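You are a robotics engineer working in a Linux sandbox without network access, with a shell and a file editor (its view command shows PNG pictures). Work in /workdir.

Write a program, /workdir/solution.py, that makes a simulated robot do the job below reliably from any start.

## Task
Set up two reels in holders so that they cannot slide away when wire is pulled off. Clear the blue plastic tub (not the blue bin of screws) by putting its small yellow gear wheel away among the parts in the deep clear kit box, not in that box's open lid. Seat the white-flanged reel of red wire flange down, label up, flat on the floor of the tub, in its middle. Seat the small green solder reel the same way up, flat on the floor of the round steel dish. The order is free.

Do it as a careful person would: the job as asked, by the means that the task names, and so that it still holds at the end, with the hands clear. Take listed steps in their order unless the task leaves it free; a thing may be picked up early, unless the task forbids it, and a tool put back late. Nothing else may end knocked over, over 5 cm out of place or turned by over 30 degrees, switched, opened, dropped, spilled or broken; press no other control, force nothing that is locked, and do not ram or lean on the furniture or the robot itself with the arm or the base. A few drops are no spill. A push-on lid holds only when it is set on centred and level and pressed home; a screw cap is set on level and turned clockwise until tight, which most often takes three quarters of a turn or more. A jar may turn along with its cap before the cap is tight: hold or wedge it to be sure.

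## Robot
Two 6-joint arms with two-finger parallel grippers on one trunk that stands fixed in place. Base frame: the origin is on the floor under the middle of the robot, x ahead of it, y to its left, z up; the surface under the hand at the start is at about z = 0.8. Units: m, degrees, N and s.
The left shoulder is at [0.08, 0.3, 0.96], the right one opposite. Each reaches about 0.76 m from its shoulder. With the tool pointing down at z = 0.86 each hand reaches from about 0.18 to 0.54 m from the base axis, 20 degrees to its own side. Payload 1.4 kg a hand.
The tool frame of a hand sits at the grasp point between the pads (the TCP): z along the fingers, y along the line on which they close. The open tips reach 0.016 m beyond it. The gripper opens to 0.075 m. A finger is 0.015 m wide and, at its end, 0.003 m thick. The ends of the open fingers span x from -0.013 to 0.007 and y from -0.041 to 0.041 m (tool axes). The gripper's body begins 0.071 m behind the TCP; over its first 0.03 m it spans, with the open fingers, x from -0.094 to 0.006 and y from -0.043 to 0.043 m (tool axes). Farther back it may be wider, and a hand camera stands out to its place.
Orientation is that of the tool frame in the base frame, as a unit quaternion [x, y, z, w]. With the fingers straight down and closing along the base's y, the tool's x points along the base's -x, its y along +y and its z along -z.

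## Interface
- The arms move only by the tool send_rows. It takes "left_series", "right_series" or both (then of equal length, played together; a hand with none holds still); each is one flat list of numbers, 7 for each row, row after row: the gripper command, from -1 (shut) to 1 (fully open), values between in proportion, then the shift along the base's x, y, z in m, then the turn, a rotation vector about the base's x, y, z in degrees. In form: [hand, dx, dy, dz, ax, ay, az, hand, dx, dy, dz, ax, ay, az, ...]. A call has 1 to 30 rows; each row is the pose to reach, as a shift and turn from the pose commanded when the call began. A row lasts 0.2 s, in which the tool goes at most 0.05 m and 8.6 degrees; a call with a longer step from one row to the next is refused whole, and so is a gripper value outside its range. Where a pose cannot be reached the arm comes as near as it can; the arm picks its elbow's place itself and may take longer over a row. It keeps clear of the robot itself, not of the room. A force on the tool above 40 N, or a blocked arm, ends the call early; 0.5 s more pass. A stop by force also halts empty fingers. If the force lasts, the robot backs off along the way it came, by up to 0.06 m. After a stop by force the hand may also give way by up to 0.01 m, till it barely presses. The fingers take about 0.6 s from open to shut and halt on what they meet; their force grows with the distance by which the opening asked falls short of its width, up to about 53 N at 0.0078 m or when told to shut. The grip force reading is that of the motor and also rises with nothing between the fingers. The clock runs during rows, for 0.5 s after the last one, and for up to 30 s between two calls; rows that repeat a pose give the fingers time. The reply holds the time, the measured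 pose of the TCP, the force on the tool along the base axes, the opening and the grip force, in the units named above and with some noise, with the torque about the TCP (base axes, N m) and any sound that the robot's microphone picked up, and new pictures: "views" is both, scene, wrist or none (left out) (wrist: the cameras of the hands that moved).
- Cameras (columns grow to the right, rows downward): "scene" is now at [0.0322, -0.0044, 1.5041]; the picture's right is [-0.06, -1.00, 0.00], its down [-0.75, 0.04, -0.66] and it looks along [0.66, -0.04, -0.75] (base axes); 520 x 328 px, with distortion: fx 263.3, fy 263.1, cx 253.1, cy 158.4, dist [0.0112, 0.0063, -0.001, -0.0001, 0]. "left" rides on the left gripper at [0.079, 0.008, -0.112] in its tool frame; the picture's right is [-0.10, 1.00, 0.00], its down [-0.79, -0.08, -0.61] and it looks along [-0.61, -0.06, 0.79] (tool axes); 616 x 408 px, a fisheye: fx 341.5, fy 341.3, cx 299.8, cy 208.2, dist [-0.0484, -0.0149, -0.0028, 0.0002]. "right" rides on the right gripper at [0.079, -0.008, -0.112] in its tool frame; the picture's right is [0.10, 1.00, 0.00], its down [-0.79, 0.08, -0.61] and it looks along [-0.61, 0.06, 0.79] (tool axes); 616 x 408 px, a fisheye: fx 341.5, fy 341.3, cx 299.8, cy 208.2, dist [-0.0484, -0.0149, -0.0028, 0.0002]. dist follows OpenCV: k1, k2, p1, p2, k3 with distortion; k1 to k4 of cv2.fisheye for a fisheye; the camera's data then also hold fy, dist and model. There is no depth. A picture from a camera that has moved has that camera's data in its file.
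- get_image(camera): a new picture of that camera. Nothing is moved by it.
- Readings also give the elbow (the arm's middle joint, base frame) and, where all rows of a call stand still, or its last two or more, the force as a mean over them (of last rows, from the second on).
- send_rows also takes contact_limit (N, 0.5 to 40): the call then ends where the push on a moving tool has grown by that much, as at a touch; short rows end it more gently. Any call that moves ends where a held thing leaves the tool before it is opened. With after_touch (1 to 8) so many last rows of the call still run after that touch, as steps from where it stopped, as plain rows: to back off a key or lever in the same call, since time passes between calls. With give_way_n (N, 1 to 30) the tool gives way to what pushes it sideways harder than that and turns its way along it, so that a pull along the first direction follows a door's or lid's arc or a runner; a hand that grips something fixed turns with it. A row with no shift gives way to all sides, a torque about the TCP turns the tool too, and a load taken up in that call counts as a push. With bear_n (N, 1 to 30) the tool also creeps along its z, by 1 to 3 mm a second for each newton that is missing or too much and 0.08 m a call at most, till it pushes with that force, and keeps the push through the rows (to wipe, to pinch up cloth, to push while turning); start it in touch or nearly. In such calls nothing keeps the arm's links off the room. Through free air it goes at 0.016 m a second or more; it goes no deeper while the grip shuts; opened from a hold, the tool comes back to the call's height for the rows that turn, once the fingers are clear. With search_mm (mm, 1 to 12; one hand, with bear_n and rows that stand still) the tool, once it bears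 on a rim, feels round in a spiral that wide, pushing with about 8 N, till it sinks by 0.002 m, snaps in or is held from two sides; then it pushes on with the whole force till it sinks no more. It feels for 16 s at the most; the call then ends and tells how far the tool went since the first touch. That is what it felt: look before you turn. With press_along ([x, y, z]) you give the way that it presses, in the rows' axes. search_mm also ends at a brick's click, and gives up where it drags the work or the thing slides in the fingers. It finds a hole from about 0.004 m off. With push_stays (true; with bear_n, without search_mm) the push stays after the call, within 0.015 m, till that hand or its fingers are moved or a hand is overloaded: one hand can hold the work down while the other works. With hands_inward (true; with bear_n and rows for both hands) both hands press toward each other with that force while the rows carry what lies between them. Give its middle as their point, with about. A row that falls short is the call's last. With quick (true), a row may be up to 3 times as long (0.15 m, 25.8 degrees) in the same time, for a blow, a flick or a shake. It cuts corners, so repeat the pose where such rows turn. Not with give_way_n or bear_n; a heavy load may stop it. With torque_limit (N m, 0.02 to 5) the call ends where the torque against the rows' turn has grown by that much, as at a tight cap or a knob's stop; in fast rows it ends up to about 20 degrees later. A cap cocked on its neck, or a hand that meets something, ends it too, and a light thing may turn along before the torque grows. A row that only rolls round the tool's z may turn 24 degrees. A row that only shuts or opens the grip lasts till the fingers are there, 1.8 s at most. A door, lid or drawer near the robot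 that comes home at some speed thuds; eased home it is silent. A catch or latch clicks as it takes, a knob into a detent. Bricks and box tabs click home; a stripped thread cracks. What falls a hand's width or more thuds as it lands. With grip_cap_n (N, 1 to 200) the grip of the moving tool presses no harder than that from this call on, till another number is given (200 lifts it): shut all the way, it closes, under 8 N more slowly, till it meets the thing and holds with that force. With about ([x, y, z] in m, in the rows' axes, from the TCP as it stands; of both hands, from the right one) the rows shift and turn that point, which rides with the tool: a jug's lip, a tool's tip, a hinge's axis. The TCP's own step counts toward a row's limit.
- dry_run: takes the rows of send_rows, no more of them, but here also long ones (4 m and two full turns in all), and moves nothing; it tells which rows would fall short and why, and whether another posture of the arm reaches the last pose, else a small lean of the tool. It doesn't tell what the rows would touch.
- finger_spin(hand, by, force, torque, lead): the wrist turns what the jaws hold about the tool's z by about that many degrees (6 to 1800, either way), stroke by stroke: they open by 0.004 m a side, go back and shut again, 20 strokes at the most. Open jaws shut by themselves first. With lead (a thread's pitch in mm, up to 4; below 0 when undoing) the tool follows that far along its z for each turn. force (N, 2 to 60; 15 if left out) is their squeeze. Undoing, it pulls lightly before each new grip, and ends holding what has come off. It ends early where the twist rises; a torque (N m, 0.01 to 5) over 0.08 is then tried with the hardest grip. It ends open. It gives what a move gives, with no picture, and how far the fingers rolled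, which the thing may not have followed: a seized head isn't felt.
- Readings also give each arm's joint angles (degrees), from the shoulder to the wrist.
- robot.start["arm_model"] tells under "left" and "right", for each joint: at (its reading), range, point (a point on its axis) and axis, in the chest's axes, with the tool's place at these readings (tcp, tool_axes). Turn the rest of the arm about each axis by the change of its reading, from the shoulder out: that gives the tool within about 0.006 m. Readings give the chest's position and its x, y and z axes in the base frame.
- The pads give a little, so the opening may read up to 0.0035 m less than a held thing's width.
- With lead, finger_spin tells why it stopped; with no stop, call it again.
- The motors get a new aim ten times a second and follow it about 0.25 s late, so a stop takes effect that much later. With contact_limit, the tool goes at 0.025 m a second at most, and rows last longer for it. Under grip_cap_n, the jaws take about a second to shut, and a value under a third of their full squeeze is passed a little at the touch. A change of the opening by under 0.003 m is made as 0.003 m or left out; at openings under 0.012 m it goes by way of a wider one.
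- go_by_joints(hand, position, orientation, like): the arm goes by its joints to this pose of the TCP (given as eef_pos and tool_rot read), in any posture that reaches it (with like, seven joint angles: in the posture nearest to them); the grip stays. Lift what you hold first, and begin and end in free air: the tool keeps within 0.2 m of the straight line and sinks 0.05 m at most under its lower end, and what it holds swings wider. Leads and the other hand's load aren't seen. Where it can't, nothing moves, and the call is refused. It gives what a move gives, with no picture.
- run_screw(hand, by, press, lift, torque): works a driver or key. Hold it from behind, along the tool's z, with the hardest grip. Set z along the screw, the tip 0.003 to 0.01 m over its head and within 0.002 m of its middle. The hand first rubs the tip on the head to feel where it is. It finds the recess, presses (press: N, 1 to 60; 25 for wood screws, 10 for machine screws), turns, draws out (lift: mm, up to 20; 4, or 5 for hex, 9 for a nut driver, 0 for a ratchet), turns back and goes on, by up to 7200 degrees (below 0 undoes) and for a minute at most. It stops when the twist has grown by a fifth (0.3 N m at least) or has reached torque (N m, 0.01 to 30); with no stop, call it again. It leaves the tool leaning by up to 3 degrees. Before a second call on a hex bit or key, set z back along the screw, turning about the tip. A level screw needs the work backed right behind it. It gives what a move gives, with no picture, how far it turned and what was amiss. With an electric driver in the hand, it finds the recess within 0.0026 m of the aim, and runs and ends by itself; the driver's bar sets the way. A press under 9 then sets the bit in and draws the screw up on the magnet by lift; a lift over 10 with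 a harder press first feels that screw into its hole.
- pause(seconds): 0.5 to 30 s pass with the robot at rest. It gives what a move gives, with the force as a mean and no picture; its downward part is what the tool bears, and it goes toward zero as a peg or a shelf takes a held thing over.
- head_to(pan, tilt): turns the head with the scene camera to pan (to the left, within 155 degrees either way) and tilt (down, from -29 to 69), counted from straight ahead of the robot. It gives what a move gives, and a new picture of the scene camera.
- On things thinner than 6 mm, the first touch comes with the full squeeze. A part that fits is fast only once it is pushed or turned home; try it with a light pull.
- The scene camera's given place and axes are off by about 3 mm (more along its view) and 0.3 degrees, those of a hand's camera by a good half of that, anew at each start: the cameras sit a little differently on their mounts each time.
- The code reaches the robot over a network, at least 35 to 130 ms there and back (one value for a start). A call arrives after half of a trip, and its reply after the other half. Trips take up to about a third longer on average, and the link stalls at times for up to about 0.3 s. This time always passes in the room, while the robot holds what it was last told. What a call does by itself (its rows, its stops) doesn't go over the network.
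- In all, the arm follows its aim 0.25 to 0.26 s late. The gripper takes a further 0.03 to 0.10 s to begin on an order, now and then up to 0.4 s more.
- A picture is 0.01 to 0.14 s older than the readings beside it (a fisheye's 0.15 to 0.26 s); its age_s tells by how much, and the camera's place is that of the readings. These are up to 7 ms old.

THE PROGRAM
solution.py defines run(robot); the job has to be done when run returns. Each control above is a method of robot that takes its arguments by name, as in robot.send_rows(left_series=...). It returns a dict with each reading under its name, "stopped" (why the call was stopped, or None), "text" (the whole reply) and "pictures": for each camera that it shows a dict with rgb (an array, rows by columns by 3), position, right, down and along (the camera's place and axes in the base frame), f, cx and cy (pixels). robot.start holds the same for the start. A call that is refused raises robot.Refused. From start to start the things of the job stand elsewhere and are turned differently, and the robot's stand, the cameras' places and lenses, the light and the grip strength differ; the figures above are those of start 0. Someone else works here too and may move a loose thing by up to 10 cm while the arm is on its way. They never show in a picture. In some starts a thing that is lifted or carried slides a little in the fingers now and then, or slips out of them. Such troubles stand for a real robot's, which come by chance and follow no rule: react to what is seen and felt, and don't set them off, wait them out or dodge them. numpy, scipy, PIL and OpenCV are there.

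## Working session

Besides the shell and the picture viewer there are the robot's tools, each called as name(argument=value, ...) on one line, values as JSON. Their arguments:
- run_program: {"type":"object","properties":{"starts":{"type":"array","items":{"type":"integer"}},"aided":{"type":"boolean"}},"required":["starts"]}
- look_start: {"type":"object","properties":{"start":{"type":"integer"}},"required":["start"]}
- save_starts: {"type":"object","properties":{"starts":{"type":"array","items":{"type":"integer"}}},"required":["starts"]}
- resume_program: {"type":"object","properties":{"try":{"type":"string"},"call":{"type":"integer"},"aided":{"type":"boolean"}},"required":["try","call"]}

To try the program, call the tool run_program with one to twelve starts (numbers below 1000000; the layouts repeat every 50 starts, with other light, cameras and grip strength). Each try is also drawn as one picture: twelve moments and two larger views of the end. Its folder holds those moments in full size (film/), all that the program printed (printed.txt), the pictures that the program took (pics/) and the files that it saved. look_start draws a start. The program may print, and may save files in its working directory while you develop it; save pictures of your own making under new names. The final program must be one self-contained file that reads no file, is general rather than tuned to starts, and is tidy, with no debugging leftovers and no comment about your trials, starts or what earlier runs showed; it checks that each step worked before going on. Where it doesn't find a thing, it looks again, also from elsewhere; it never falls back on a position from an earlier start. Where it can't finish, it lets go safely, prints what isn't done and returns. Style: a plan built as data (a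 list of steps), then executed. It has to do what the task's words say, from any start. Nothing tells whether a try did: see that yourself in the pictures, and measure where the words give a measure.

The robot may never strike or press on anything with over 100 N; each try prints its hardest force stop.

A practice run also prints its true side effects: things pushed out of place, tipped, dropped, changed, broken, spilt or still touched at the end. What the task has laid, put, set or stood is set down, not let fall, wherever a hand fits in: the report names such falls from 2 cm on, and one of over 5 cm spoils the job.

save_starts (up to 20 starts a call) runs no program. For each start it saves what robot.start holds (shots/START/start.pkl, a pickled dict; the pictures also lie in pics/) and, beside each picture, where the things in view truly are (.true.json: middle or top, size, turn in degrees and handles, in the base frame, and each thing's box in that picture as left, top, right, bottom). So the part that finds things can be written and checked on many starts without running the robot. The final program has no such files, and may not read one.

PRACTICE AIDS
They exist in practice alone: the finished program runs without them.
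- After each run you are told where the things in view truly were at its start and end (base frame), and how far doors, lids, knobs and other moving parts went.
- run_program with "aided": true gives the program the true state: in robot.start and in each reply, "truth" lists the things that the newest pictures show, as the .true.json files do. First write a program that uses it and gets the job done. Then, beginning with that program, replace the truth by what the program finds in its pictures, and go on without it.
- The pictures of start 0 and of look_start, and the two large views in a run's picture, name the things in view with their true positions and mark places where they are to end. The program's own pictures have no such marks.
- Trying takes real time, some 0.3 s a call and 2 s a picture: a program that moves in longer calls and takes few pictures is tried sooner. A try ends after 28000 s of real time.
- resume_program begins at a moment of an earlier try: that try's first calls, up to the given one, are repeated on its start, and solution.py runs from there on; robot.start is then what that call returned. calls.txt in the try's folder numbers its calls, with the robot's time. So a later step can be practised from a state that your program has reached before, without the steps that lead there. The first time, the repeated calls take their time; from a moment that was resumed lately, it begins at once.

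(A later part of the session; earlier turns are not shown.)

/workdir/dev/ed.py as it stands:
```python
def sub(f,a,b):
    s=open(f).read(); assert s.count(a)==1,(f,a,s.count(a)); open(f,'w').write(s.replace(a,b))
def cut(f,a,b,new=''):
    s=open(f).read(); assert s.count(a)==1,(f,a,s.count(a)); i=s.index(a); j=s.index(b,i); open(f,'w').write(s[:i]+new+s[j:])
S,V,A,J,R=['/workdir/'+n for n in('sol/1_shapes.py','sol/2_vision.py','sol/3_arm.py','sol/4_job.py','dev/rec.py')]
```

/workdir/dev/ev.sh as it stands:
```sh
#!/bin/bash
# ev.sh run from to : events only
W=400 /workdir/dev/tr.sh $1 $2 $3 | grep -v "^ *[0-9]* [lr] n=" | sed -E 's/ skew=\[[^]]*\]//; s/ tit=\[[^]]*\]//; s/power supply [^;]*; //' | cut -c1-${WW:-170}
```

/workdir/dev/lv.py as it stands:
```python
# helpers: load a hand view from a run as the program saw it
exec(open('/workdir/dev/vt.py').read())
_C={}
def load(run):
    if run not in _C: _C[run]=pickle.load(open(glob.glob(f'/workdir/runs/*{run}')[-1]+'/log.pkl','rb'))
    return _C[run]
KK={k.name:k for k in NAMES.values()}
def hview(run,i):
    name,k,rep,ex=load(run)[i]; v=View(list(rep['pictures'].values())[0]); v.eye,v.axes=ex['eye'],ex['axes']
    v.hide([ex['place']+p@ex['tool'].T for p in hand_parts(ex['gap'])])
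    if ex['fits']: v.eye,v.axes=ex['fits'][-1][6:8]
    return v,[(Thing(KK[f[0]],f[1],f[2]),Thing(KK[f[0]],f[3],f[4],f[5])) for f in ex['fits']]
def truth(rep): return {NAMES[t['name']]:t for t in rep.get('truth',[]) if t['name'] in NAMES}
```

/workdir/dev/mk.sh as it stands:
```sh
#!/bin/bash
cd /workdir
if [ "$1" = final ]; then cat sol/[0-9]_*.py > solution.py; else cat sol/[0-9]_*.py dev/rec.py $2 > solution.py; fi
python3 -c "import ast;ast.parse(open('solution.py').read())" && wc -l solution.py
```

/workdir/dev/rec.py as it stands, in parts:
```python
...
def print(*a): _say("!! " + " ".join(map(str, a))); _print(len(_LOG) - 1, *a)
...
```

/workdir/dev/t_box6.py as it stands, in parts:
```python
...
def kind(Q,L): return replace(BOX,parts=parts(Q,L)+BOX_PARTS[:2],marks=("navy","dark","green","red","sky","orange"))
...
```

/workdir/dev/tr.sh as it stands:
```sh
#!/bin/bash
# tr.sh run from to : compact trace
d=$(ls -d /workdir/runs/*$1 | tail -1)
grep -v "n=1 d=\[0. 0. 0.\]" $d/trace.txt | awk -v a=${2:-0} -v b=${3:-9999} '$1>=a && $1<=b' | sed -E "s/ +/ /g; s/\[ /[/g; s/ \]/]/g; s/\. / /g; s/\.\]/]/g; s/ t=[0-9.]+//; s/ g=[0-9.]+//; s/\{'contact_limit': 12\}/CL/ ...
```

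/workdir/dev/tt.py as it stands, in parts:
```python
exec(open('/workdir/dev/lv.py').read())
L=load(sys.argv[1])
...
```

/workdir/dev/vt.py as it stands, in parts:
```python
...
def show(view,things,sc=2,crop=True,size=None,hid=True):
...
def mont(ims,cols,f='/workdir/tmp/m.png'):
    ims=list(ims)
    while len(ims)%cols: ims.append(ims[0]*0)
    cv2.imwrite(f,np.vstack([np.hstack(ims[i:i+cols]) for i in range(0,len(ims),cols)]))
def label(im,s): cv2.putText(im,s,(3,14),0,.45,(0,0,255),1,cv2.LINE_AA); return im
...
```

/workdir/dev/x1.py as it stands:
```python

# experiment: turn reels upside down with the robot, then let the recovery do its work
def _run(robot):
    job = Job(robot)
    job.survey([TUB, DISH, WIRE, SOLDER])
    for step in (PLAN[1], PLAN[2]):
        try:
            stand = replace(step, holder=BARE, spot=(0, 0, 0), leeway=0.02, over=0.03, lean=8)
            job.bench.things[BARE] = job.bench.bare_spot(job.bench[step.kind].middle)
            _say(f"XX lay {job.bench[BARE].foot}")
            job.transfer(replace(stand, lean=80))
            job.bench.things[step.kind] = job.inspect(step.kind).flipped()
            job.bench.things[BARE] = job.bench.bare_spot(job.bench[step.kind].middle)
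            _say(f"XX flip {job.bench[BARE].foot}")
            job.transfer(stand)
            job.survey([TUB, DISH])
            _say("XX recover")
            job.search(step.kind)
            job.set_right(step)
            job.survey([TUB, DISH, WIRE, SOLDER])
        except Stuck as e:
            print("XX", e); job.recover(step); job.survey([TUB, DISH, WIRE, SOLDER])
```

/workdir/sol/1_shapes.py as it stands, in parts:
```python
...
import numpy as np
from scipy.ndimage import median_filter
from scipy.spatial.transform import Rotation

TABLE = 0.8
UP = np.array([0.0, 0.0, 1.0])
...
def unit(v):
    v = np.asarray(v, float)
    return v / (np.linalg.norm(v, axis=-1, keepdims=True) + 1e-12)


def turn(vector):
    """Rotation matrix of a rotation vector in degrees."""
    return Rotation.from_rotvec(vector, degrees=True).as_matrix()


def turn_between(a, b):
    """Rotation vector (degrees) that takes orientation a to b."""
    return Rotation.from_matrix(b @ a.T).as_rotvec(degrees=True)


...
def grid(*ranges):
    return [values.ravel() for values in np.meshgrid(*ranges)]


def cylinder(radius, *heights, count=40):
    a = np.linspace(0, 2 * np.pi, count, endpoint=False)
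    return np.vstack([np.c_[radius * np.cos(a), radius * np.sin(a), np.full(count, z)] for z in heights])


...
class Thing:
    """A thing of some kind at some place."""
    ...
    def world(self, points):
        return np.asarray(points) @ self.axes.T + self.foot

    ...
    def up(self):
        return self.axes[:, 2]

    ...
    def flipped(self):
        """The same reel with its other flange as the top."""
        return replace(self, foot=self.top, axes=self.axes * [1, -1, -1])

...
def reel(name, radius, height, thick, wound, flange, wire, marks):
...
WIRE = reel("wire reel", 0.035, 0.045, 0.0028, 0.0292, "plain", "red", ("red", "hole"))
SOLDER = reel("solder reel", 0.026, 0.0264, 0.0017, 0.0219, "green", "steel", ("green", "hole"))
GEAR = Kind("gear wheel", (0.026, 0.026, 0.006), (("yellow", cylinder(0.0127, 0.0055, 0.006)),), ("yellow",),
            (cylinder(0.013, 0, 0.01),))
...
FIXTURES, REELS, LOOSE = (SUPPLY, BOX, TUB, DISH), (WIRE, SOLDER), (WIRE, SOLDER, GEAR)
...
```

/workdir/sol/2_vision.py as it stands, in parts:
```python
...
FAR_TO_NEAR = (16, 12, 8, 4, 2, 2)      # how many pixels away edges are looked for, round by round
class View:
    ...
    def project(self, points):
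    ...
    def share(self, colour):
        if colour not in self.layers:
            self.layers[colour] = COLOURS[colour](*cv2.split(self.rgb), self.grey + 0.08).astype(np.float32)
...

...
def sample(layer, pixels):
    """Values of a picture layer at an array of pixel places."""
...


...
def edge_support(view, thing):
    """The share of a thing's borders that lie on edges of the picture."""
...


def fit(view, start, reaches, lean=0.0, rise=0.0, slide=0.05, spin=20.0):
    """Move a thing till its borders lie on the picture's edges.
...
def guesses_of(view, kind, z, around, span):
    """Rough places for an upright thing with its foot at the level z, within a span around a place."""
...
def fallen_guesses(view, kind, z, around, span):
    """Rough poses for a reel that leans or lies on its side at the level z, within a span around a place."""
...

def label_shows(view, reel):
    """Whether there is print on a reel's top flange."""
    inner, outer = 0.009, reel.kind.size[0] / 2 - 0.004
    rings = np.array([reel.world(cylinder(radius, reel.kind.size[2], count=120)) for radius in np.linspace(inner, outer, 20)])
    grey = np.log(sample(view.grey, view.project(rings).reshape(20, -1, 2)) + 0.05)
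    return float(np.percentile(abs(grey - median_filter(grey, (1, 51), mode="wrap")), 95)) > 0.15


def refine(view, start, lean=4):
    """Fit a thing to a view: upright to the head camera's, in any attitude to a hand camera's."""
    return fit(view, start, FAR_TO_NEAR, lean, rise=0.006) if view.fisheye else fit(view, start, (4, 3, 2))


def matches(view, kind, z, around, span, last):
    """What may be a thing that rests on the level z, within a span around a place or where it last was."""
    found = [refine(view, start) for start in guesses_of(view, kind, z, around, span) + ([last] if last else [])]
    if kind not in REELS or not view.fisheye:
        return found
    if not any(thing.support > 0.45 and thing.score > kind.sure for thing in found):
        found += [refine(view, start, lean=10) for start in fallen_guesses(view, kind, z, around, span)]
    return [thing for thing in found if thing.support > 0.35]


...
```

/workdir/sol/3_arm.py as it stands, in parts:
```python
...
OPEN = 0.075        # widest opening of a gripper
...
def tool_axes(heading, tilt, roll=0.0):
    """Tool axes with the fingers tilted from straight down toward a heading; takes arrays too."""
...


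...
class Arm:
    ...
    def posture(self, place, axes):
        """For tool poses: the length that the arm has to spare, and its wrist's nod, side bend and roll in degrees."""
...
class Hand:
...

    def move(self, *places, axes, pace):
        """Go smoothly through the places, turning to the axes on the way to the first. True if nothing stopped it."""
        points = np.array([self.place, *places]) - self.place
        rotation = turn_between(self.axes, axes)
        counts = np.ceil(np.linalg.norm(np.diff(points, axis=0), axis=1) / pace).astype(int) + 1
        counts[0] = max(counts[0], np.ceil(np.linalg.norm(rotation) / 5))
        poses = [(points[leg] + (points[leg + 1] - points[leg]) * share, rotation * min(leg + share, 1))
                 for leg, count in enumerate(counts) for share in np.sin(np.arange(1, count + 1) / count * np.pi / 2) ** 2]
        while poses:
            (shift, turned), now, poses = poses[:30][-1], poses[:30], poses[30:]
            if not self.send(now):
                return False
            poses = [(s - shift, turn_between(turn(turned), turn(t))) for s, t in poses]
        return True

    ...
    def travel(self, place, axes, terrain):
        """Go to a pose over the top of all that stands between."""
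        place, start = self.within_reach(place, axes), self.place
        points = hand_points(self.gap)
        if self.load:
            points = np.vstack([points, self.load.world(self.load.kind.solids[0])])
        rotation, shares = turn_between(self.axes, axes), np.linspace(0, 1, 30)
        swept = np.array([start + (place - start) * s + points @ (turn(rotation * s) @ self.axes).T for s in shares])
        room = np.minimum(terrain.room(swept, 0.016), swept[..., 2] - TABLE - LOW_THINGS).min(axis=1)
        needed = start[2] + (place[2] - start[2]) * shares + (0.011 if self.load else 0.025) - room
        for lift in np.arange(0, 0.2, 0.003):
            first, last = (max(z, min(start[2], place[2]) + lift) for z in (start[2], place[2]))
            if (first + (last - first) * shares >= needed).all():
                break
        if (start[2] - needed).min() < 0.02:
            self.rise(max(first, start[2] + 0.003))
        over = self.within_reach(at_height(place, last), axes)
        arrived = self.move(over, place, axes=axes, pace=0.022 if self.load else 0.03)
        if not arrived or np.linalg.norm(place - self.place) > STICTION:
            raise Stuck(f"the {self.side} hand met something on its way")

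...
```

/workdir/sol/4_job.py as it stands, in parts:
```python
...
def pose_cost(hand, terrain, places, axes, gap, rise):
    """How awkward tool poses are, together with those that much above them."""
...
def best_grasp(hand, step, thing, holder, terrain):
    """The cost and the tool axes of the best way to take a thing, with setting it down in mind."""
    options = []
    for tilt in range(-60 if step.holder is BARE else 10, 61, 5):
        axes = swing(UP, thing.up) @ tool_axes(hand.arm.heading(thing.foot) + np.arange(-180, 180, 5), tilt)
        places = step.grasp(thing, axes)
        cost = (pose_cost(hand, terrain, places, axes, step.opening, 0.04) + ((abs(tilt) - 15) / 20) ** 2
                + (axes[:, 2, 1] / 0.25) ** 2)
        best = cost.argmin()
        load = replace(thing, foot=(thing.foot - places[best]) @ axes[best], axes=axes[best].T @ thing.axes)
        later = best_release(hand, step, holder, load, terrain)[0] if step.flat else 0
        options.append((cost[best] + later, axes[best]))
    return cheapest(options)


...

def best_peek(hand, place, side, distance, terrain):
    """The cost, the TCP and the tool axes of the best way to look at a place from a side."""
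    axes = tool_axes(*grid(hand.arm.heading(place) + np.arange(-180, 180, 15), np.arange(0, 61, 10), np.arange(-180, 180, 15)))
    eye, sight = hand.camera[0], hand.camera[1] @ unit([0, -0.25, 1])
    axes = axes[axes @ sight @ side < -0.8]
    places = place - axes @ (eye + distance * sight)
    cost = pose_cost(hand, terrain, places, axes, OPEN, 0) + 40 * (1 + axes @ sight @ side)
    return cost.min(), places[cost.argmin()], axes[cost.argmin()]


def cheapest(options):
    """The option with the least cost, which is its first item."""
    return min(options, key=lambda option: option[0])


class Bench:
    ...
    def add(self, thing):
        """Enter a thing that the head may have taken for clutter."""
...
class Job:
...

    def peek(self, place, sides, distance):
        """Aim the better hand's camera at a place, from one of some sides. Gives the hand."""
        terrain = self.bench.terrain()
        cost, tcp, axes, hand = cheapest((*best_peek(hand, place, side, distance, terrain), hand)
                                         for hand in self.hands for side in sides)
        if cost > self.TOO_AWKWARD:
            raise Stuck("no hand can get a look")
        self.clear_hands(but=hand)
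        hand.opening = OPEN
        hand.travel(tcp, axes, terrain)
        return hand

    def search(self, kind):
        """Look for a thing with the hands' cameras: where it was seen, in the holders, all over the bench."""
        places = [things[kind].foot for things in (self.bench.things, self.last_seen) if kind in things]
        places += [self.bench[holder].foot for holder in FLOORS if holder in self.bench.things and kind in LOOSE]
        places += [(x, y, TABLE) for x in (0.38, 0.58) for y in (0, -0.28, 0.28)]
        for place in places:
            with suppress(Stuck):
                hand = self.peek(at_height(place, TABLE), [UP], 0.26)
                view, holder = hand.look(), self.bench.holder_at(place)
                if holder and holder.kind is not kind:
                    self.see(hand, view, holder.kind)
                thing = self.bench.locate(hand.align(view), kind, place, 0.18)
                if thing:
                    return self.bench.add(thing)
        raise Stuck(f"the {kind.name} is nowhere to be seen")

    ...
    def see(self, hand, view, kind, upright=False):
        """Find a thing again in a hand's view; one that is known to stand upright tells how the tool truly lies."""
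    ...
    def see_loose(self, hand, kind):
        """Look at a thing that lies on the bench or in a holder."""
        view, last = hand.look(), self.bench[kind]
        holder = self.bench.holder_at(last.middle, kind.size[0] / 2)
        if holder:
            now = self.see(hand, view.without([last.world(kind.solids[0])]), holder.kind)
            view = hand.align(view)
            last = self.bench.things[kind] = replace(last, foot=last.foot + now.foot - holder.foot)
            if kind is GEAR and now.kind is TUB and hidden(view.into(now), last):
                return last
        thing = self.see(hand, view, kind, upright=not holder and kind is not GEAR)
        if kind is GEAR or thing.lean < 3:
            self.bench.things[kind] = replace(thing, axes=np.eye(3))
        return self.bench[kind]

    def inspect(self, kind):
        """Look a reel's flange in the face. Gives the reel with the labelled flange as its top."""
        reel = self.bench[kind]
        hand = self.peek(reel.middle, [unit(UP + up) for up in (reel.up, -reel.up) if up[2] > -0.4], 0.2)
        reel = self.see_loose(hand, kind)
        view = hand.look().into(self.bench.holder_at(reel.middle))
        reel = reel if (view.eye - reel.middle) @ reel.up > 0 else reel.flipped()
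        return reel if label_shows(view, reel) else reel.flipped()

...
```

run_program(starts=[5,13,14], aided=true)

```text
start 5: the program ran to its end; ended at 366 s after 294 calls; force stops 0; side effects: solder reel tipped; picture: runs/017_start5/film.png
truly, at the start (base frame, m): gear wheel middle [0.48, -0.03, 0.809], turned -180.0 degrees; deep kit box middle [0.714, -0.035, 0.827], turned 157.0 degrees; wire reel middle [0.36, -0.168, 0.822], turned 171.0 degrees; plastic cell tub middle [0.48, -0.03, 0.818], turned -180.0 degrees; solder reel middle [0.407, 0.341, 0.813], turned -22.0 degrees; dish top [0.448, 0.143, 0.814], turned 120.0 degrees; marker pen middle [0.33, -0.36, 0.809], turned -100.0 degrees; output button middle [0.521, -0.329, 0.829], slid to -0.0 (shut 0.0, open 0.003); supply power button middle [0.54, -0.296, 0.829], slid to -0.0 (shut 0.0, open 0.003); steel parts dish middle [0.448, 0.143, 0.815], turned 120.0 degrees; bench power supply middle [0.561, -0.37, 0.864], turned -120.0 degrees; masking tape middle [0.4, -0.52, 0.812], turned -180.0 degrees; cross screwdriver middle [0.558, 0.435, 0.815], turned -87.0 degrees; hex key middle [0.607, 0.505, 0.802], turned -100.0 degrees; propeller nut middle [0.701, 0.19, 0.879], turned -180.0 degrees; anticlockwise propeller middle [0.692, 0.203, 0.873], turned -180.0 degrees
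truly, at the end (base frame, m): gear wheel middle [0.48, -0.03, 0.809], turned 180.0 degrees; deep kit box middle [0.714, -0.035, 0.827], turned 157.0 degrees; wire reel middle [0.366, -0.188, 0.822], turned 168.0 degrees; plastic cell tub middle [0.48, -0.03, 0.818], turned 180.0 degrees; solder reel middle [0.487, 0.275, 0.826], turned -9.0 degrees; dish top [0.448, 0.143, 0.814], turned 120.0 degrees; marker pen middle [0.33, -0.36, 0.809], turned -100.0 degrees; voltage knob middle [0.483, -0.377, 0.884], turned to 0.0 degrees (shut 0.0, open 270.0); masking tape middle [0.4, -0.52, 0.812], turned -180.0 degrees; output button middle [0.521, -0.329, 0.829], slid to -0.0 (shut 0.0, open 0.003); bench power supply middle [0.561, -0.37, 0.864], turned -120.0 degrees; wire offcut middle [0.382, -0.665, 0.802], turned -80.0 degrees; supply power button middle [0.54, -0.296, 0.829], slid to -0.0 (shut 0.0, open 0.003); cross screwdriver middle [0.558, 0.435, 0.815], turned -87.0 degrees; steel parts dish middle [0.448, 0.143, 0.815], turned 120.0 degrees; hex key middle [0.607, 0.505, 0.802], turned -100.0 degrees
truly, parts that move: output button slides from 0 (shut) to 3 (open) mm: -0 at the start, -0 to -0 on the way, -0 at the end; supply power button slides from 0 (shut) to 3 (open) mm: -0 at the start, -0 to -0 on the way, -0 at the end; deep kit box catch turns from 0 (shut) to 90 (open) degrees: 90 at the start, 90 to 90 on the way, 90 at the end; voltage knob turns from 0 (shut) to 270 (open) degrees: 0 at the start, 0 to 0 on the way, 0 at the end; servo horn turns from -90 (shut) to 90 (open) degrees: -0 at the start, -0 to -0 on the way, -0 at the end; deep kit box catch turns from 0 (shut) to 90 (open) degrees: 90 at the start, 90 to 90 on the way, 90 at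 the end; deep kit box catch turns from 0 (shut) to 90 (open) degrees: 90 at the start, 90 to 90 on the way, 90 at the end; thumb stick turns from -25 (shut) to 25 (open) degrees: -0 at the start, -0 to -0 on the way, -0 at the end
172 XX the wire reel doesn't show in the right hand's camera
278 XX the solder reel doesn't show in the left hand's camera

start 13: the program ran to its end; ended at 292 s after 254 calls; force stops 0; side effects: wire reel red tipped; picture: runs/017_start13/film.png
truly, at the start (base frame, m): gear wheel middle [0.53, -0.03, 0.809], turned -180.0 degrees; deep kit box middle [0.764, -0.035, 0.827], turned 157.0 degrees; wire reel middle [0.404, -0.079, 0.822], turned 78.0 degrees; plastic cell tub middle [0.53, -0.03, 0.818], turned -180.0 degrees; dish top [0.479, 0.251, 0.814], turned 4.0 degrees; marker pen middle [0.38, -0.36, 0.809], turned -100.0 degrees; steel parts dish middle [0.479, 0.251, 0.815], turned 4.0 degrees; output button middle [0.571, -0.329, 0.829], slid to -0.0 (shut 0.0, open 0.003); supply power button middle [0.59, -0.296, 0.829], slid to -0.0 (shut 0.0, open 0.003); bench power supply middle [0.611, -0.37, 0.864], turned -120.0 degrees; masking tape middle [0.45, -0.52, 0.812], turned -180.0 degrees; cross screwdriver middle [0.608, 0.435, 0.815], turned -87.0 degrees; hex key middle [0.657, 0.505, 0.802], turned -100.0 degrees; wire offcut middle [0.501, -0.642, 0.802], turned -150.0 degrees; deep kit box catch middle [0.651, -0.034, 0.854], turned to 90.0 degrees (shut 0.0, open 90.0); propeller nut middle [0.751, 0.19, 0.879], turned -180.0 degrees
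truly, at the end (base frame, m): gear wheel middle [0.536, -0.028, 0.809], turned -176.0 degrees; deep kit box middle [0.764, -0.035, 0.827], turned 157.0 degrees; wire reel middle [0.468, -0.194, 0.834], turned -160.0 degrees; plastic cell tub middle [0.538, -0.027, 0.818], turned -176.0 degrees; solder reel middle [0.405, -0.007, 0.813], turned -166.0 degrees; dish top [0.479, 0.251, 0.814], turned 4.0 degrees; deep kit box catch middle [0.651, -0.034, 0.854], turned to 90.0 degrees (shut 0.0, open 90.0); steel parts dish middle [0.479, 0.251, 0.815], turned 4.0 degrees; deep kit box catch middle [0.686, 0.046, 0.854], turned to 90.0 degrees (shut 0.0, open 90.0); joystick module middle [0.712, 0.006, 0.851], turned 67.0 degrees; servo lead middle [0.713, -0.086, 0.863]; sensor board middle [0.731, 0.062, 0.833], turned -113.0 degrees; supply power button middle [0.59, -0.296, 0.829], slid to -0.0 (shut 0.0, open 0.003); servo middle [0.743, -0.089, 0.851], turned 173.0 degrees; buzzer middle [0.756, 0.014, 0.846], turned 170.0 degrees; relay middle [0.755, -0.028, 0.846], turned 170.0 degrees
truly, parts that move: output button slides from 0 (shut) to 3 (open) mm: -0 at the start, -0 to -0 on the way, -0 at the end; supply power button slides from 0 (shut) to 3 (open) mm: -0 at the start, -0 to -0 on the way, -0 at the end; deep kit box catch turns from 0 (shut) to 90 (open) degrees: 90 at the start, 90 to 90 on the way, 90 at the end; voltage knob turns from 0 (shut) to 270 (open) degrees: 0 at the start, 0 to 0 on the way, 0 at the end; deep kit box catch turns from 0 (shut) to 90 (open) degrees: 90 at the start, 90 to 90 on the way, 90 at the end; deep kit box catch turns from 0 (shut) to 90 (open) degrees: 90 at the start, 90 to 90 on the way, 90 at the end; thumb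 stick turns from -25 (shut) to 25 (open) degrees: -0 at the start, -0 to -0 on the way, -0 at the end; servo horn turns from -90 (shut) to 90 (open) degrees: -0 at the start, -0 to -0 on the way, -0 at the end
96 XX the wire reel doesn't show in the left hand's camera
245 XX the right hand met something on its way

start 14: the program ran to its end; ended at 169 s after 116 calls; force stops 0; side effects: wire reel red tipped; picture: runs/017_start14/film.png
truly, at the start (base frame, m): gear wheel middle [0.48, -0.08, 0.809], turned -180.0 degrees; deep kit box middle [0.714, -0.085, 0.827], turned 157.0 degrees; wire reel middle [0.319, -0.217, 0.822], turned -146.0 degrees; plastic cell tub middle [0.48, -0.08, 0.818], turned -180.0 degrees; solder reel middle [0.331, 0.168, 0.813], turned -146.0 degrees; dish top [0.531, 0.182, 0.814], turned -117.0 degrees; marker pen middle [0.33, -0.41, 0.809], turned -100.0 degrees; voltage knob middle [0.483, -0.427, 0.884], turned to 0.0 degrees (shut 0.0, open 270.0); output button middle [0.521, -0.379, 0.829], slid to -0.0 (shut 0.0, open 0.003); supply power button middle [0.54, -0.346, 0.829], slid to -0.0 (shut 0.0, open 0.003); steel parts dish middle [0.531, 0.182, 0.815], turned -117.0 degrees; cross screwdriver middle [0.558, 0.385, 0.815], turned -87.0 degrees; bench power supply middle [0.561, -0.42, 0.864], turned -120.0 degrees; hex key middle [0.607, 0.455, 0.802], turned -100.0 degrees; masking tape middle [0.4, -0.57, 0.812], turned -180.0 degrees; deep kit box catch middle [0.601, -0.084, 0.854], turned to 90.0 degrees (shut 0.0, open 90.0)
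truly, at the end (base frame, m): gear wheel middle [0.48, -0.08, 0.809], turned -180.0 degrees; deep kit box middle [0.714, -0.085, 0.827], turned 157.0 degrees; wire reel middle [0.443, -0.272, 0.834], turned -1.0 degrees; plastic cell tub middle [0.48, -0.08, 0.818], turned -180.0 degrees; solder reel middle [0.331, 0.168, 0.813], turned -146.0 degrees; dish top [0.531, 0.182, 0.814], turned -117.0 degrees; marker pen middle [0.33, -0.41, 0.809], turned -100.0 degrees; voltage knob middle [0.483, -0.427, 0.884], turned to 0.0 degrees (shut 0.0, open 270.0); masking tape middle [0.4, -0.57, 0.812], turned -180.0 degrees; output button middle [0.521, -0.379, 0.829], slid to -0.0 (shut 0.0, open 0.003); bench power supply middle [0.561, -0.42, 0.864], turned -120.0 degrees; supply power button middle [0.54, -0.346, 0.829], slid to -0.0 (shut 0.0, open 0.003); cross screwdriver middle [0.558, 0.385, 0.815], turned -87.0 degrees; wire offcut middle [0.382, -0.715, 0.802], turned -80.0 degrees; wire offcut middle [0.451, -0.692, 0.802], turned -150.0 degrees; hex key middle [0.607, 0.455, 0.802], turned -100.0 degrees
truly, parts that move: voltage knob turns from 0 (shut) to 270 (open) degrees: 0 at the start, 0 to 0 on the way, 0 at the end; output button slides from 0 (shut) to 3 (open) mm: -0 at the start, -0 to -0 on the way, -0 at the end; supply power button slides from 0 (shut) to 3 (open) mm: -0 at the start, -0 to -0 on the way, -0 at the end; deep kit box catch turns from 0 (shut) to 90 (open) degrees: 90 at the start, 90 to 90 on the way, 90 at the end; servo horn turns from -90 (shut) to 90 (open) degrees: -0 at the start, -0 to -0 on the way, -0 at the end; deep kit box catch turns from 0 (shut) to 90 (open) degrees: 90 at the start, 90 to 90 on the way, 90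 at the end; deep kit box catch turns from 0 (shut) to 90 (open) degrees: 90 at the start, 90 to 90 on the way, 90 at the end
68 XX the wire reel doesn't show in the left hand's camera
108 XX the solder reel doesn't stay where it can be taken
```

```bash
cd /workdir && dev/ev.sh 017_start5 140 172 | cut -c1-110|tail -5; dev/ev.sh 017_start5 262 278 | cut -c1-110|tail -5; echo; dev/ev.sh 017_start13 66 96 | cut -c1-110|tail -8; W=160 dev/tr.sh 017_start13 236 245;  echo; dev/ev.sh 017_start14 50 108 | cut -c1-120| grep -v ==; python3 dev/v.py 017_start5 2 0.7 172 278; cp tmp/m.png tmp/m1.png;  python3 dev/v.py 017_start13 1 0.7 96; cp tmp/m.png tmp/m2.png; python3 dev/v.py 017_start14 1 0.7 68; python3 -c "
import cv2,numpy as np
a,b,c=[cv2.imread('/workdir/tmp/'+n+'.png') for n in('m1','m2','m')]
cv2.imwrite('/workdir/tmp/m.png',np.vstack([a,np.hstack([b,c])]))"
```

```text
165 == peek
169 == set_right
169 == inspect
169 == peek
172 !! XX the wire reel doesn't show in the right hand's camera
268 see solder reel s=0.91/0.61 at=[488.2 292.4 824.6] moved=[1.9 -2.1 -0.2] lean=91.9
272 see solder reel s=0.90/0.61 at=[488.4 292.2 825] moved=[0.1 -0.3 0.4] lean=93.5
278 !! XX the solder reel doesn't show in the left hand's camera

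 78 XX flip [0.4 -0.1 0.8]
 78 == approach
 78 best_grasp left cost=4.1 head=-68 tilt=52 roll=2
 78 best_grasp right cost=5.8 head=-77 tilt=37 roll=170
 87 see wire reel s=0.67/0.63 at=[481.4 -210.1 827.9] moved=[-1.2 -0.3 -0.3] lean=87.2
 87 best_grasp left cost=4.1 head=-68 tilt=52 roll=2
 87 == straddle
 96 !! XX the wire reel doesn't show in the left hand's camera
236 r n=1 d=[0.6 1 8.6] w=[0.1 -0.1 -0.1] err=[0.1 -0.2 0.5] at=[405.8 -2.4 882.5] F=[-0.4 0.2 -2.2] gap=64.4 
237 r n=30 d=[-145.7 -417.6 137.5] w=[38.9 -26.8 -140.5] err=[-1.1 3.5 6.2] at=[259 -416.5 1026.2] F=[-2.2 1.4 -2.3] gap=64.4 
239 SURVEY power supply [608.2 -365.3 800] 0.88; kit box [764.8 -30.3 800] 0.70; tub [536.9 -22 800] 0.85; dish [477 259 800] 0.83; wire reel [477.5 -210.8 827.
239 XX recover
239 == search
239 == peek
240 r n=30 d=[127 423.8 -98.7] w=[-35.7 18.5 145.6] err=[0.3 -2.9 4.5] at=[386.3 4.4 932.1] F=[-2.8 -5.3 -0.7] gap=74.9 
241 r n=2 d=[0.3 1.1 -0.3] w=[-0.1 0 0.4] err=[0.1 -0.8 0.4] at=[386.7 4.7 932.2] F=[-2.9 -3.3 -0.3] gap=74.9 
243 == set_right
243 == inspect
243 == peek
244 r n=30 d=[29 -23.1 -49.3] w=[-4 -6.1 167.6] err=[-22.6 21.4 31.2] at=[393.1 3 914.1] F=[2.5 5.1 0.5] gap=74.9 ['right hand out of reach, approached as far a
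245 r n=7 d=[2.1 -1.7 -3.5] w=[-0.3 -0.4 12] err=[-2.4 1.9 3.5] at=[392.8 3.2 914.1] F=[0.9 2.7 -0.7] gap=74.9 ['right hand out of reach, approached as far as t
245 !! XX the right hand met something on its way

 68 !! XX the wire reel doesn't show in the left hand's camera
 78 SURVEY kit box [711.7 -86.7 800] 0.68; tub [478 -80.5 800] 0.85; dish [527 185 800] 0.80; wire reel [436.3 -291.7 83
 78 XX lay [0.4 0.1 0.8]
 78 best_grasp left cost=3.8 head=-26 tilt=40 roll=-0
 78 best_grasp right cost=4.9 head=60 tilt=40 roll=-0
 81 see solder reel s=0.82/0.78 at=[333.9 171.9 787.4] moved=[5.3 2.3 -12.6]
 81 best_grasp left cost=8.4 head=95 tilt=35 roll=180
 86 see solder reel s=0.82/0.82 at=[331.6 178.9 805.8] moved=[-2.3 7 18.5]
 86 best_grasp left cost=3.9 head=-19 tilt=40 roll=0
 91 see solder reel s=0.82/0.82 at=[335.5 173.2 788.1] moved=[3.9 -5.7 -17.7]
 91 best_grasp left cost=7.3 head=90 tilt=35 roll=180
 95 see solder reel s=0.81/0.86 at=[332.1 178.7 805.4] moved=[-3.5 5.5 17.3]
 95 best_grasp left cost=4.0 head=-19 tilt=40 roll=0
 99 see solder reel s=0.83/0.80 at=[335.5 173.7 788.3] moved=[3.4 -5 -17.1]
 99 best_grasp left cost=7.2 head=90 tilt=35 roll=180
104 see solder reel s=0.81/0.84 at=[332.3 178.9 805.6] moved=[-3.1 5.3 17.4]
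104 best_grasp left cost=3.9 head=-19 tilt=40 roll=-0
108 see solder reel s=0.82/0.81 at=[335.8 173.4 788.3] moved=[3.5 -5.5 -17.3]
108 !! XX the solder reel doesn't stay where it can be taken
```

View /workdir/tmp/m.png

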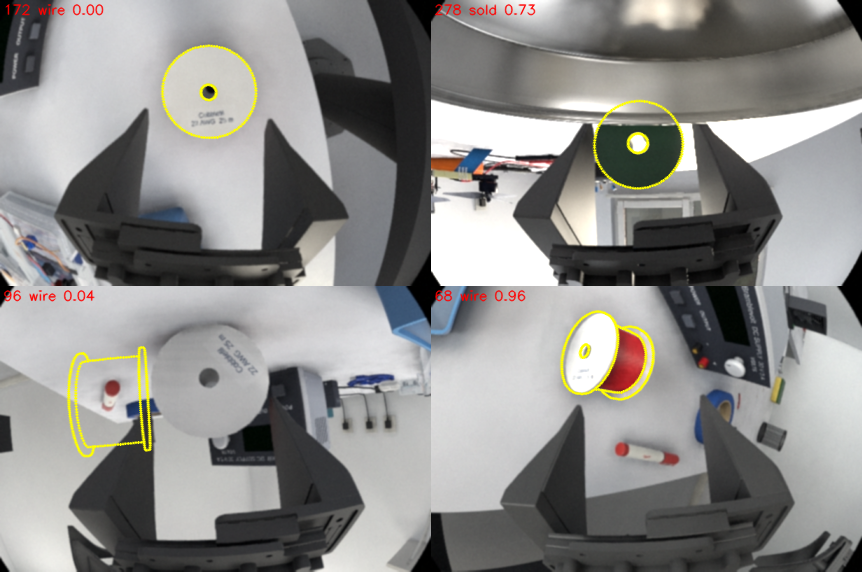

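```bash
cd /workdir && cat > dev/t_label.py <<'E'
exec(open('/workdir/dev/lv.py').read())
def rings(view,reel):
    inner, outer = 0.009, reel.kind.size[0] / 2 - 0.004
    r = np.array([reel.world(cylinder(radius, reel.kind.size[2], count=120)) for radius in np.linspace(inner, outer, 20)])
    return np.log(sample(view.grey, view.project(r).reshape(20, -1, 2)) + 0.05)
ims=[]
for run in sys.argv[1:]:
    L=load(run); tr=open(glob.glob(f'/workdir/runs/*{run}')[-1]+'/trace.txt').read().split('\n')
    for i in [int(l.split()[0]) for l in tr if 'INSPECT' in l]:
        v,f=hview(run,i); t=f[-1][1]
        said=(v.eye-t.middle)@t.up>0
        t=t if said else t.flipped()
        g=rings(v,t); d=abs(g-median_filter(g,(1,51),mode='wrap'))
        im=show(v,[t],2,size=(200,200)); c=v.project(t.top)[0]
        im=cv2.resize(cv2.getRectSubPix(np.clip(v.rgb[:,:,::-1]*170,0,255).astype(np.uint8),(130,130),tuple(map(float,c))),(200,200),interpolation=cv2.INTER_CUBIC)
        ims.append(label(im,f'{i} {said} {np.percentile(d,95):.3f} {np.percentile(d,99):.3f}'))
mont(ims,min(7,len(ims)))
E
python3 dev/t_label.py 015_start5 016_start5 017_start5 017_start13; cat > tmp/a.py <<'E'
exec(open('/workdir/dev/lv.py').read())
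v,f=hview('017_start14',68)
for s,t in f[:6]: print(s.middle*1000,s.up*100,'->',t.foot*1000,t.up*100,round(t.score,2),round(edge_support(v,t),2))
print(truth(load('017_start14')[68][2])[WIRE]['centre'])
E
python3 tmp/a.py; grep SURVEY runs/017_start14/trace.txt | cut -c1-100
```

```text
[ 448.6 -303.9  822.5] [  0.   0. 100.] -> [ 448.7 -305.8  799.7] [  1.5   0.6 100. ] 0.18 0.08
[ 441.5 -271.8  837.1] [ 4.1 98.9 14.5] -> [ 440.  -297.8  834. ] [ 4.3 99.  13.8] 0.0 0.04
[ 449.2 -244.5  835. ] [  0. 100.   0.] -> [ 448.6 -274.5  821.1] [-1.8 99.7  8. ] 0.96 0.3
[ 446.4 -242.8  835. ] [-25.9  96.6   0. ] -> [ 450.2 -268.2  826.8] [-4.1 99.3 10.7] 0.88 0.29
[ 448.4 -283.4  834. ] [ -0.  -37.5  92.7] -> [ 448.2 -283.5  811.5] [  2.3 -29.3  95.6] 0.16 0.07
[ 450.  -242.7  835. ] [25.9 96.6  0. ] -> [ 446.5 -266.4  828.7] [ 1.4 99.3 11.3] 0.88 0.26
[0.443, -0.272, 0.834]
  5 SURVEY power supply [ 555.3 -422.   800. ] 0.84; kit box [711.5 -87.  800. ] 0.68; tub [478.2 -8
 78 SURVEY power supply [ 556.2 -420.9  800. ] 0.81; kit box [711.7 -86.7 800. ] 0.68; tub [478.  -8
116 SURVEY power supply [ 556.3 -420.7  800. ] 0.81; kit box [711.9 -87.2 800. ] 0.67; tub [477.9 -8
```

View /workdir/tmp/m.png

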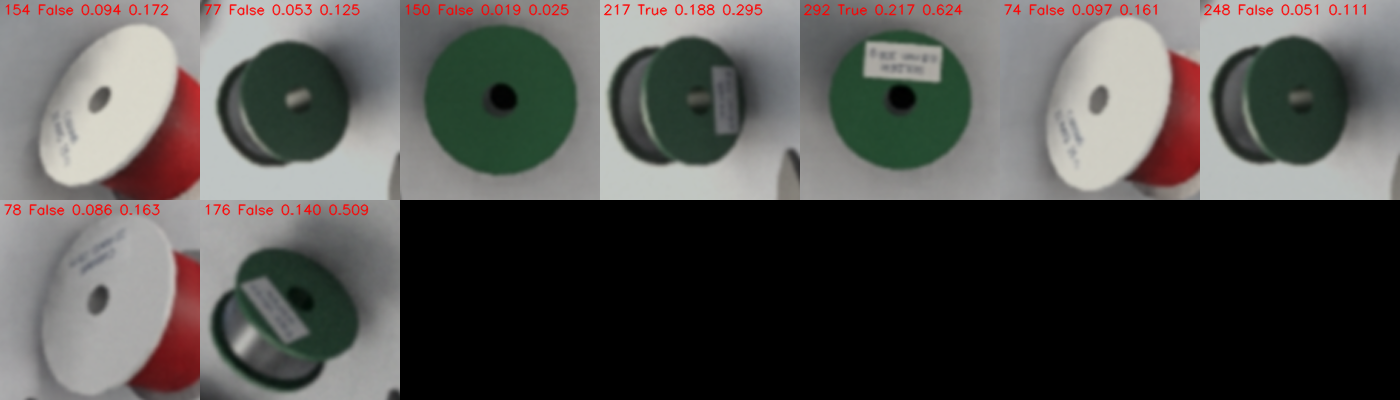

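```bash
cd /workdir && cat > tmp/a.py <<'E'
exec(open('/workdir/dev/lv.py').read())
def meas(view,reel):
    face=view.project(np.vstack([reel.world(cylinder(radius, reel.kind.size[2], count=90)) for radius in np.arange(0.01, reel.kind.size[0]/2-0.004, 0.001)]))
    face=face[sample(view.open,face)>.99]
    if reel.kind is SOLDER: return (sample(view.share('green'),face)<.3).mean()*100
    p=sample(cv2.morphologyEx(view.grey, cv2.MORPH_BLACKHAT, np.ones((9, 9)))/view.grey,face)
    # negative proxy: the quietest third of the face
    a=np.arange(len(p))%90
    q=min(np.percentile(p[(a-s)%90<30],96) for s in range(0,90,10)) if len(p)%90==0 else -1
    return np.percentile(p,96)*100, q*100
for run in '015_start5 016_start5 017_start5 017_start13'.split():
    L=load(run); tr=open(glob.glob(f'/workdir/runs/*{run}')[-1]+'/trace.txt').read().split('\n')
    for i in [int(l.split()[0]) for l in tr if 'INSPECT' in l]:
        v,f=hview(run,i); t=f[-1][1]; t=t if (v.eye-t.middle)@t.up>0 else t.flipped()
        print(i,t.kind.name[:4],np.array(meas(v,t)),end='; ')
print()
R={WIRE:[],SOLDER:[]}
for run in ['011_start1','011_start2','011_start3','011_start9']+[f'012_start{s}' for s in (4,5,6,7,8,10,11,12)]:
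    L=load(run); seen=set()
    for i,(n,k,r,ex) in enumerate(L):
        if n!='get_image': continue
        for K in REELS:
            fs=[f for f in ex['fits'] if f[0]==K.name and f[5]>.6]
            if fs and K not in seen:
                seen.add(K); f=max(fs,key=lambda f:f[5]); v,_=hview(run,i); v.eye,v.axes=f[6:8]; R[K].append(meas(v,Thing(K,f[3],f[4])))
    del _C[run]
print(np.array(R[SOLDER])); print(np.array(R[WIRE]).T)
v,f=hview('017_start14',68)
for rise in (.006,.012,.02):
    r=sorted([fit(v,s,FAR_TO_NEAR,10,rise) for s in fallen_guesses(v,WIRE,TABLE,(.44,-.27),.14)],key=lambda t:-t.score*(t.support+.05))
    print(rise,*[f'| s={t.score:.2f}/{t.support:.2f} {t.middle*1000} {t.up*100}' for t in r[:2]])
r2=refine(v,r[0]); print(r2.support,r2.middle*1000,r2.up*100)
mont([show(v,[f[2][1]],3,size=(450,450)),show(v,[r[0]],3,size=(450,450)),show(v,[],3)[130:580,550:1000]],3)
E
python3 tmp/a.py
```

```text
154 wire [6.7 0.3]; 77 sold 0.0; 150 sold 0.0; 217 sold 28.888888888888886; 292 sold 26.574074074074073; 74 wire [8.  0.5]; 248 sold 0.0; 78 wire [10.2  0.8]; 176 sold 29.537037037037038; 
[26.1 26.7 27.5 25.9 25.6 25.9 26.  26.1 25.8 26.5 25.5 26.2]
[[  10.9   15.5   15.1   12.8   12.2   10.8   11.    15.5   10.1   10.8   14.2   12.7]
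 [-100.     0.5    0.5    0.7    0.3    0.9    0.5    0.4    0.4    1.2    1.4    1.7]]
0.006 | s=0.96/0.30 [ 448.2 -252.1  822.9] [-1.8 99.7  8. ] | s=0.88/0.29 [ 449.3 -245.9  829.2] [-4.1 99.3 10.7]
0.012 | s=0.99/0.65 [ 448.1 -259.   816.1] [-1.  99.9  4. ] | s=0.99/0.65 [ 448.  -259.1  815.9] [-1.3 99.9  4.1]
0.02 | s=0.99/0.66 [ 448.1 -259.1  815.9] [-1.1 99.9  4.1] | s=0.99/0.65 [ 448.1 -259.   816. ] [-1.1 99.9  4.1]
0.6446341617118986 [ 448.  -259.1  816. ] [-1.  99.9  4.1]
```

View /workdir/tmp/m.png

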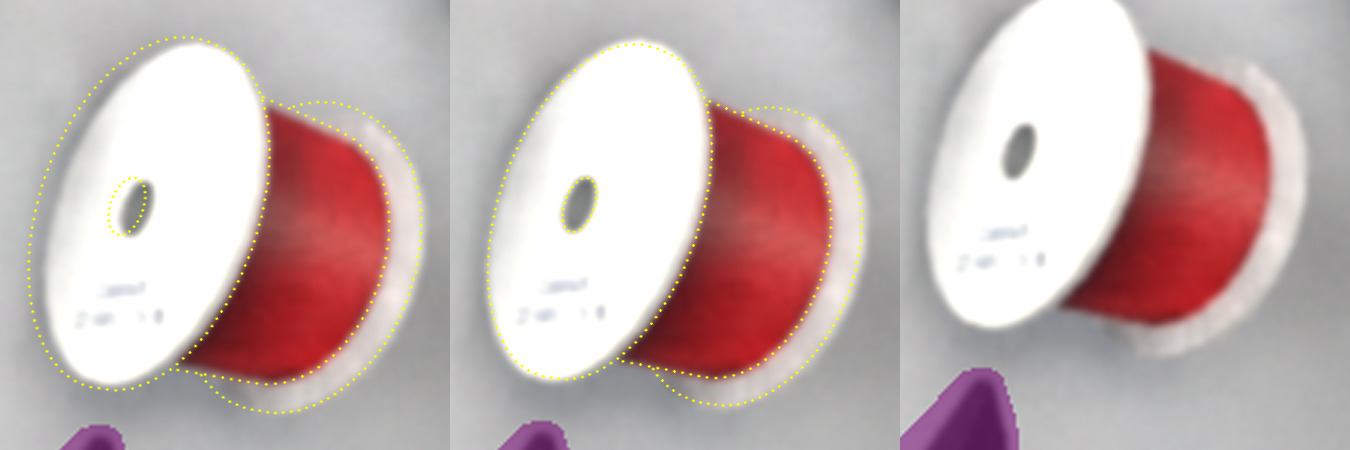

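```bash
cd /workdir && cat > tmp/e.py <<'E'
exec(open('dev/ed.py').read())
sub(S,"from scipy.ndimage import median_filter\n","")
cut(V,"def label_shows(","def matches(",'''def label_shows(view, reel):
    """Whether a reel's top flange has a label: a patch on the green one, print on the white one."""
    length, _, height = reel.kind.size
    face = view.project(reel.world(np.vstack([cylinder(radius, height, count=90)
                                              for radius in np.arange(0.01, length / 2 - 0.004, 0.001)])))
    free = sample(view.open, face) > 0.99
    if reel.kind is SOLDER:
        return np.mean(free & (sample(view.share("green"), face) < 0.3)) > 0.1
    strokes = cv2.morphologyEx(view.grey, cv2.MORPH_BLACKHAT, np.ones((9, 9))) / (view.grey + 0.01)
    return np.mean(free & (sample(strokes, face) > 0.035)) > 0.035


def refine(view, start, doubt=1.0):
    """Fit a thing to a view: upright to the head camera's, in any attitude to a hand camera's."""
    if view.fisheye:
        return fit(view, start, FAR_TO_NEAR, lean=4 * doubt, rise=0.006 * doubt)
    return fit(view, start, (4, 3, 2))


''')
sub(V,"refine(view, start, lean=10) for start in fallen_guesses(view, kind, z, around, span)]","refine(view, start, 2.5) for start in fallen_guesses(view, kind, z, around, span) + known]")
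sub(V,"    found = [refine(view, start) for start in guesses_of(view, kind, z, around, span) + ([last] if last else [])]\n","    known = [last] if last else []\n    found = [refine(view, start) for start in guesses_of(view, kind, z, around, span) + known]\n")
cut(J,"def best_peek(","def cheapest(",'''def best_peek(hand, place, side, askance, distance, terrain):
    """The cost, the TCP and the tool axes of the best way to look at a place, so many degrees off one of its sides."""
    axes = tool_axes(*grid(np.arange(-180, 180, 15), np.arange(0, 61, 10), np.arange(-180, 180, 15)))
    eye, sight = hand.camera[0], hand.camera[1] @ unit([0, -0.25, 1])
    amiss = abs(np.degrees(np.arccos(np.clip(-axes @ sight @ side, -1, 1))) - askance)
    axes, amiss = axes[amiss < 25], amiss[amiss < 25]
    places = place - axes @ (eye + distance * sight)
    cost = pose_cost(hand, terrain, places, axes, OPEN, 0) + (amiss / 10) ** 2
    return cost.min(), places[cost.argmin()], axes[cost.argmin()]


''')
sub(J,'''    def peek(self, place, sides, distance):
        """Aim the better hand's camera at a place, from one of some sides. Gives the hand."""''','''    def peek(self, place, sides, askance, distance):
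        """Aim the better hand's camera at a place, so many degrees off one of some sides. Gives the hand."""''')
sub(J,"best_peek(hand, place, side, distance, terrain), hand)","best_peek(hand, place, side, askance, distance, terrain), hand)")
sub(J,"[UP], 0.26)","[UP], 0 if kind is GEAR else 35, 0.26)")
sub(J,"[unit(UP + up) for up in (reel.up, -reel.up) if up[2] > -0.4], 0.2)","[up for up in (reel.up, -reel.up) if up[2] > -0.4], 42, 0.2)")
sub(J,'''                return last
        thing = self.see(''','''                return last
        if last.lean > 40 and abs(last.up @ unit(view.eye - last.middle)) > 0.89:    # a flange hides the rest
            return last
        thing = self.see(''')
sub(J,'''                + (axes[:, 2, 1] / 0.25) ** 2)
''','''                + (axes[:, 2, 1] / 0.25) ** 2)
        if not hand.parked:
            cost += 0.05 * np.linalg.norm(turn_between(hand.axes, axes), axis=1)
''')
sub(A,'''    def move(self, *places, axes, pace):''','''    def way_round(self, place, axes):
        """The turn to a pose: the short way, unless that would take the wrist past the end of its roll."""
        short = turn_between(self.axes, axes)
        if np.linalg.norm(short) < 100:
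            return short
        return min((short, short - 360 * unit(short)),
                   key=lambda way: abs(self.arm.posture((self.place + place) / 2, turn(way / 2) @ self.axes)[3]))

    def move(self, *places, axes, pace):''')
sub(A,"        rotation = turn_between(self.axes, axes)\n        counts","        rotation = self.way_round(places[0], axes)\n        counts")
sub(A,"rotation, shares = turn_between(self.axes, axes), np.linspace(0, 1, 30)","rotation, shares = self.way_round(place, axes), np.linspace(0, 1, 30)")
E
python3 tmp/e.py; dev/mk.sh dev dev/x1.py
```

```text
1608 solution.py
```

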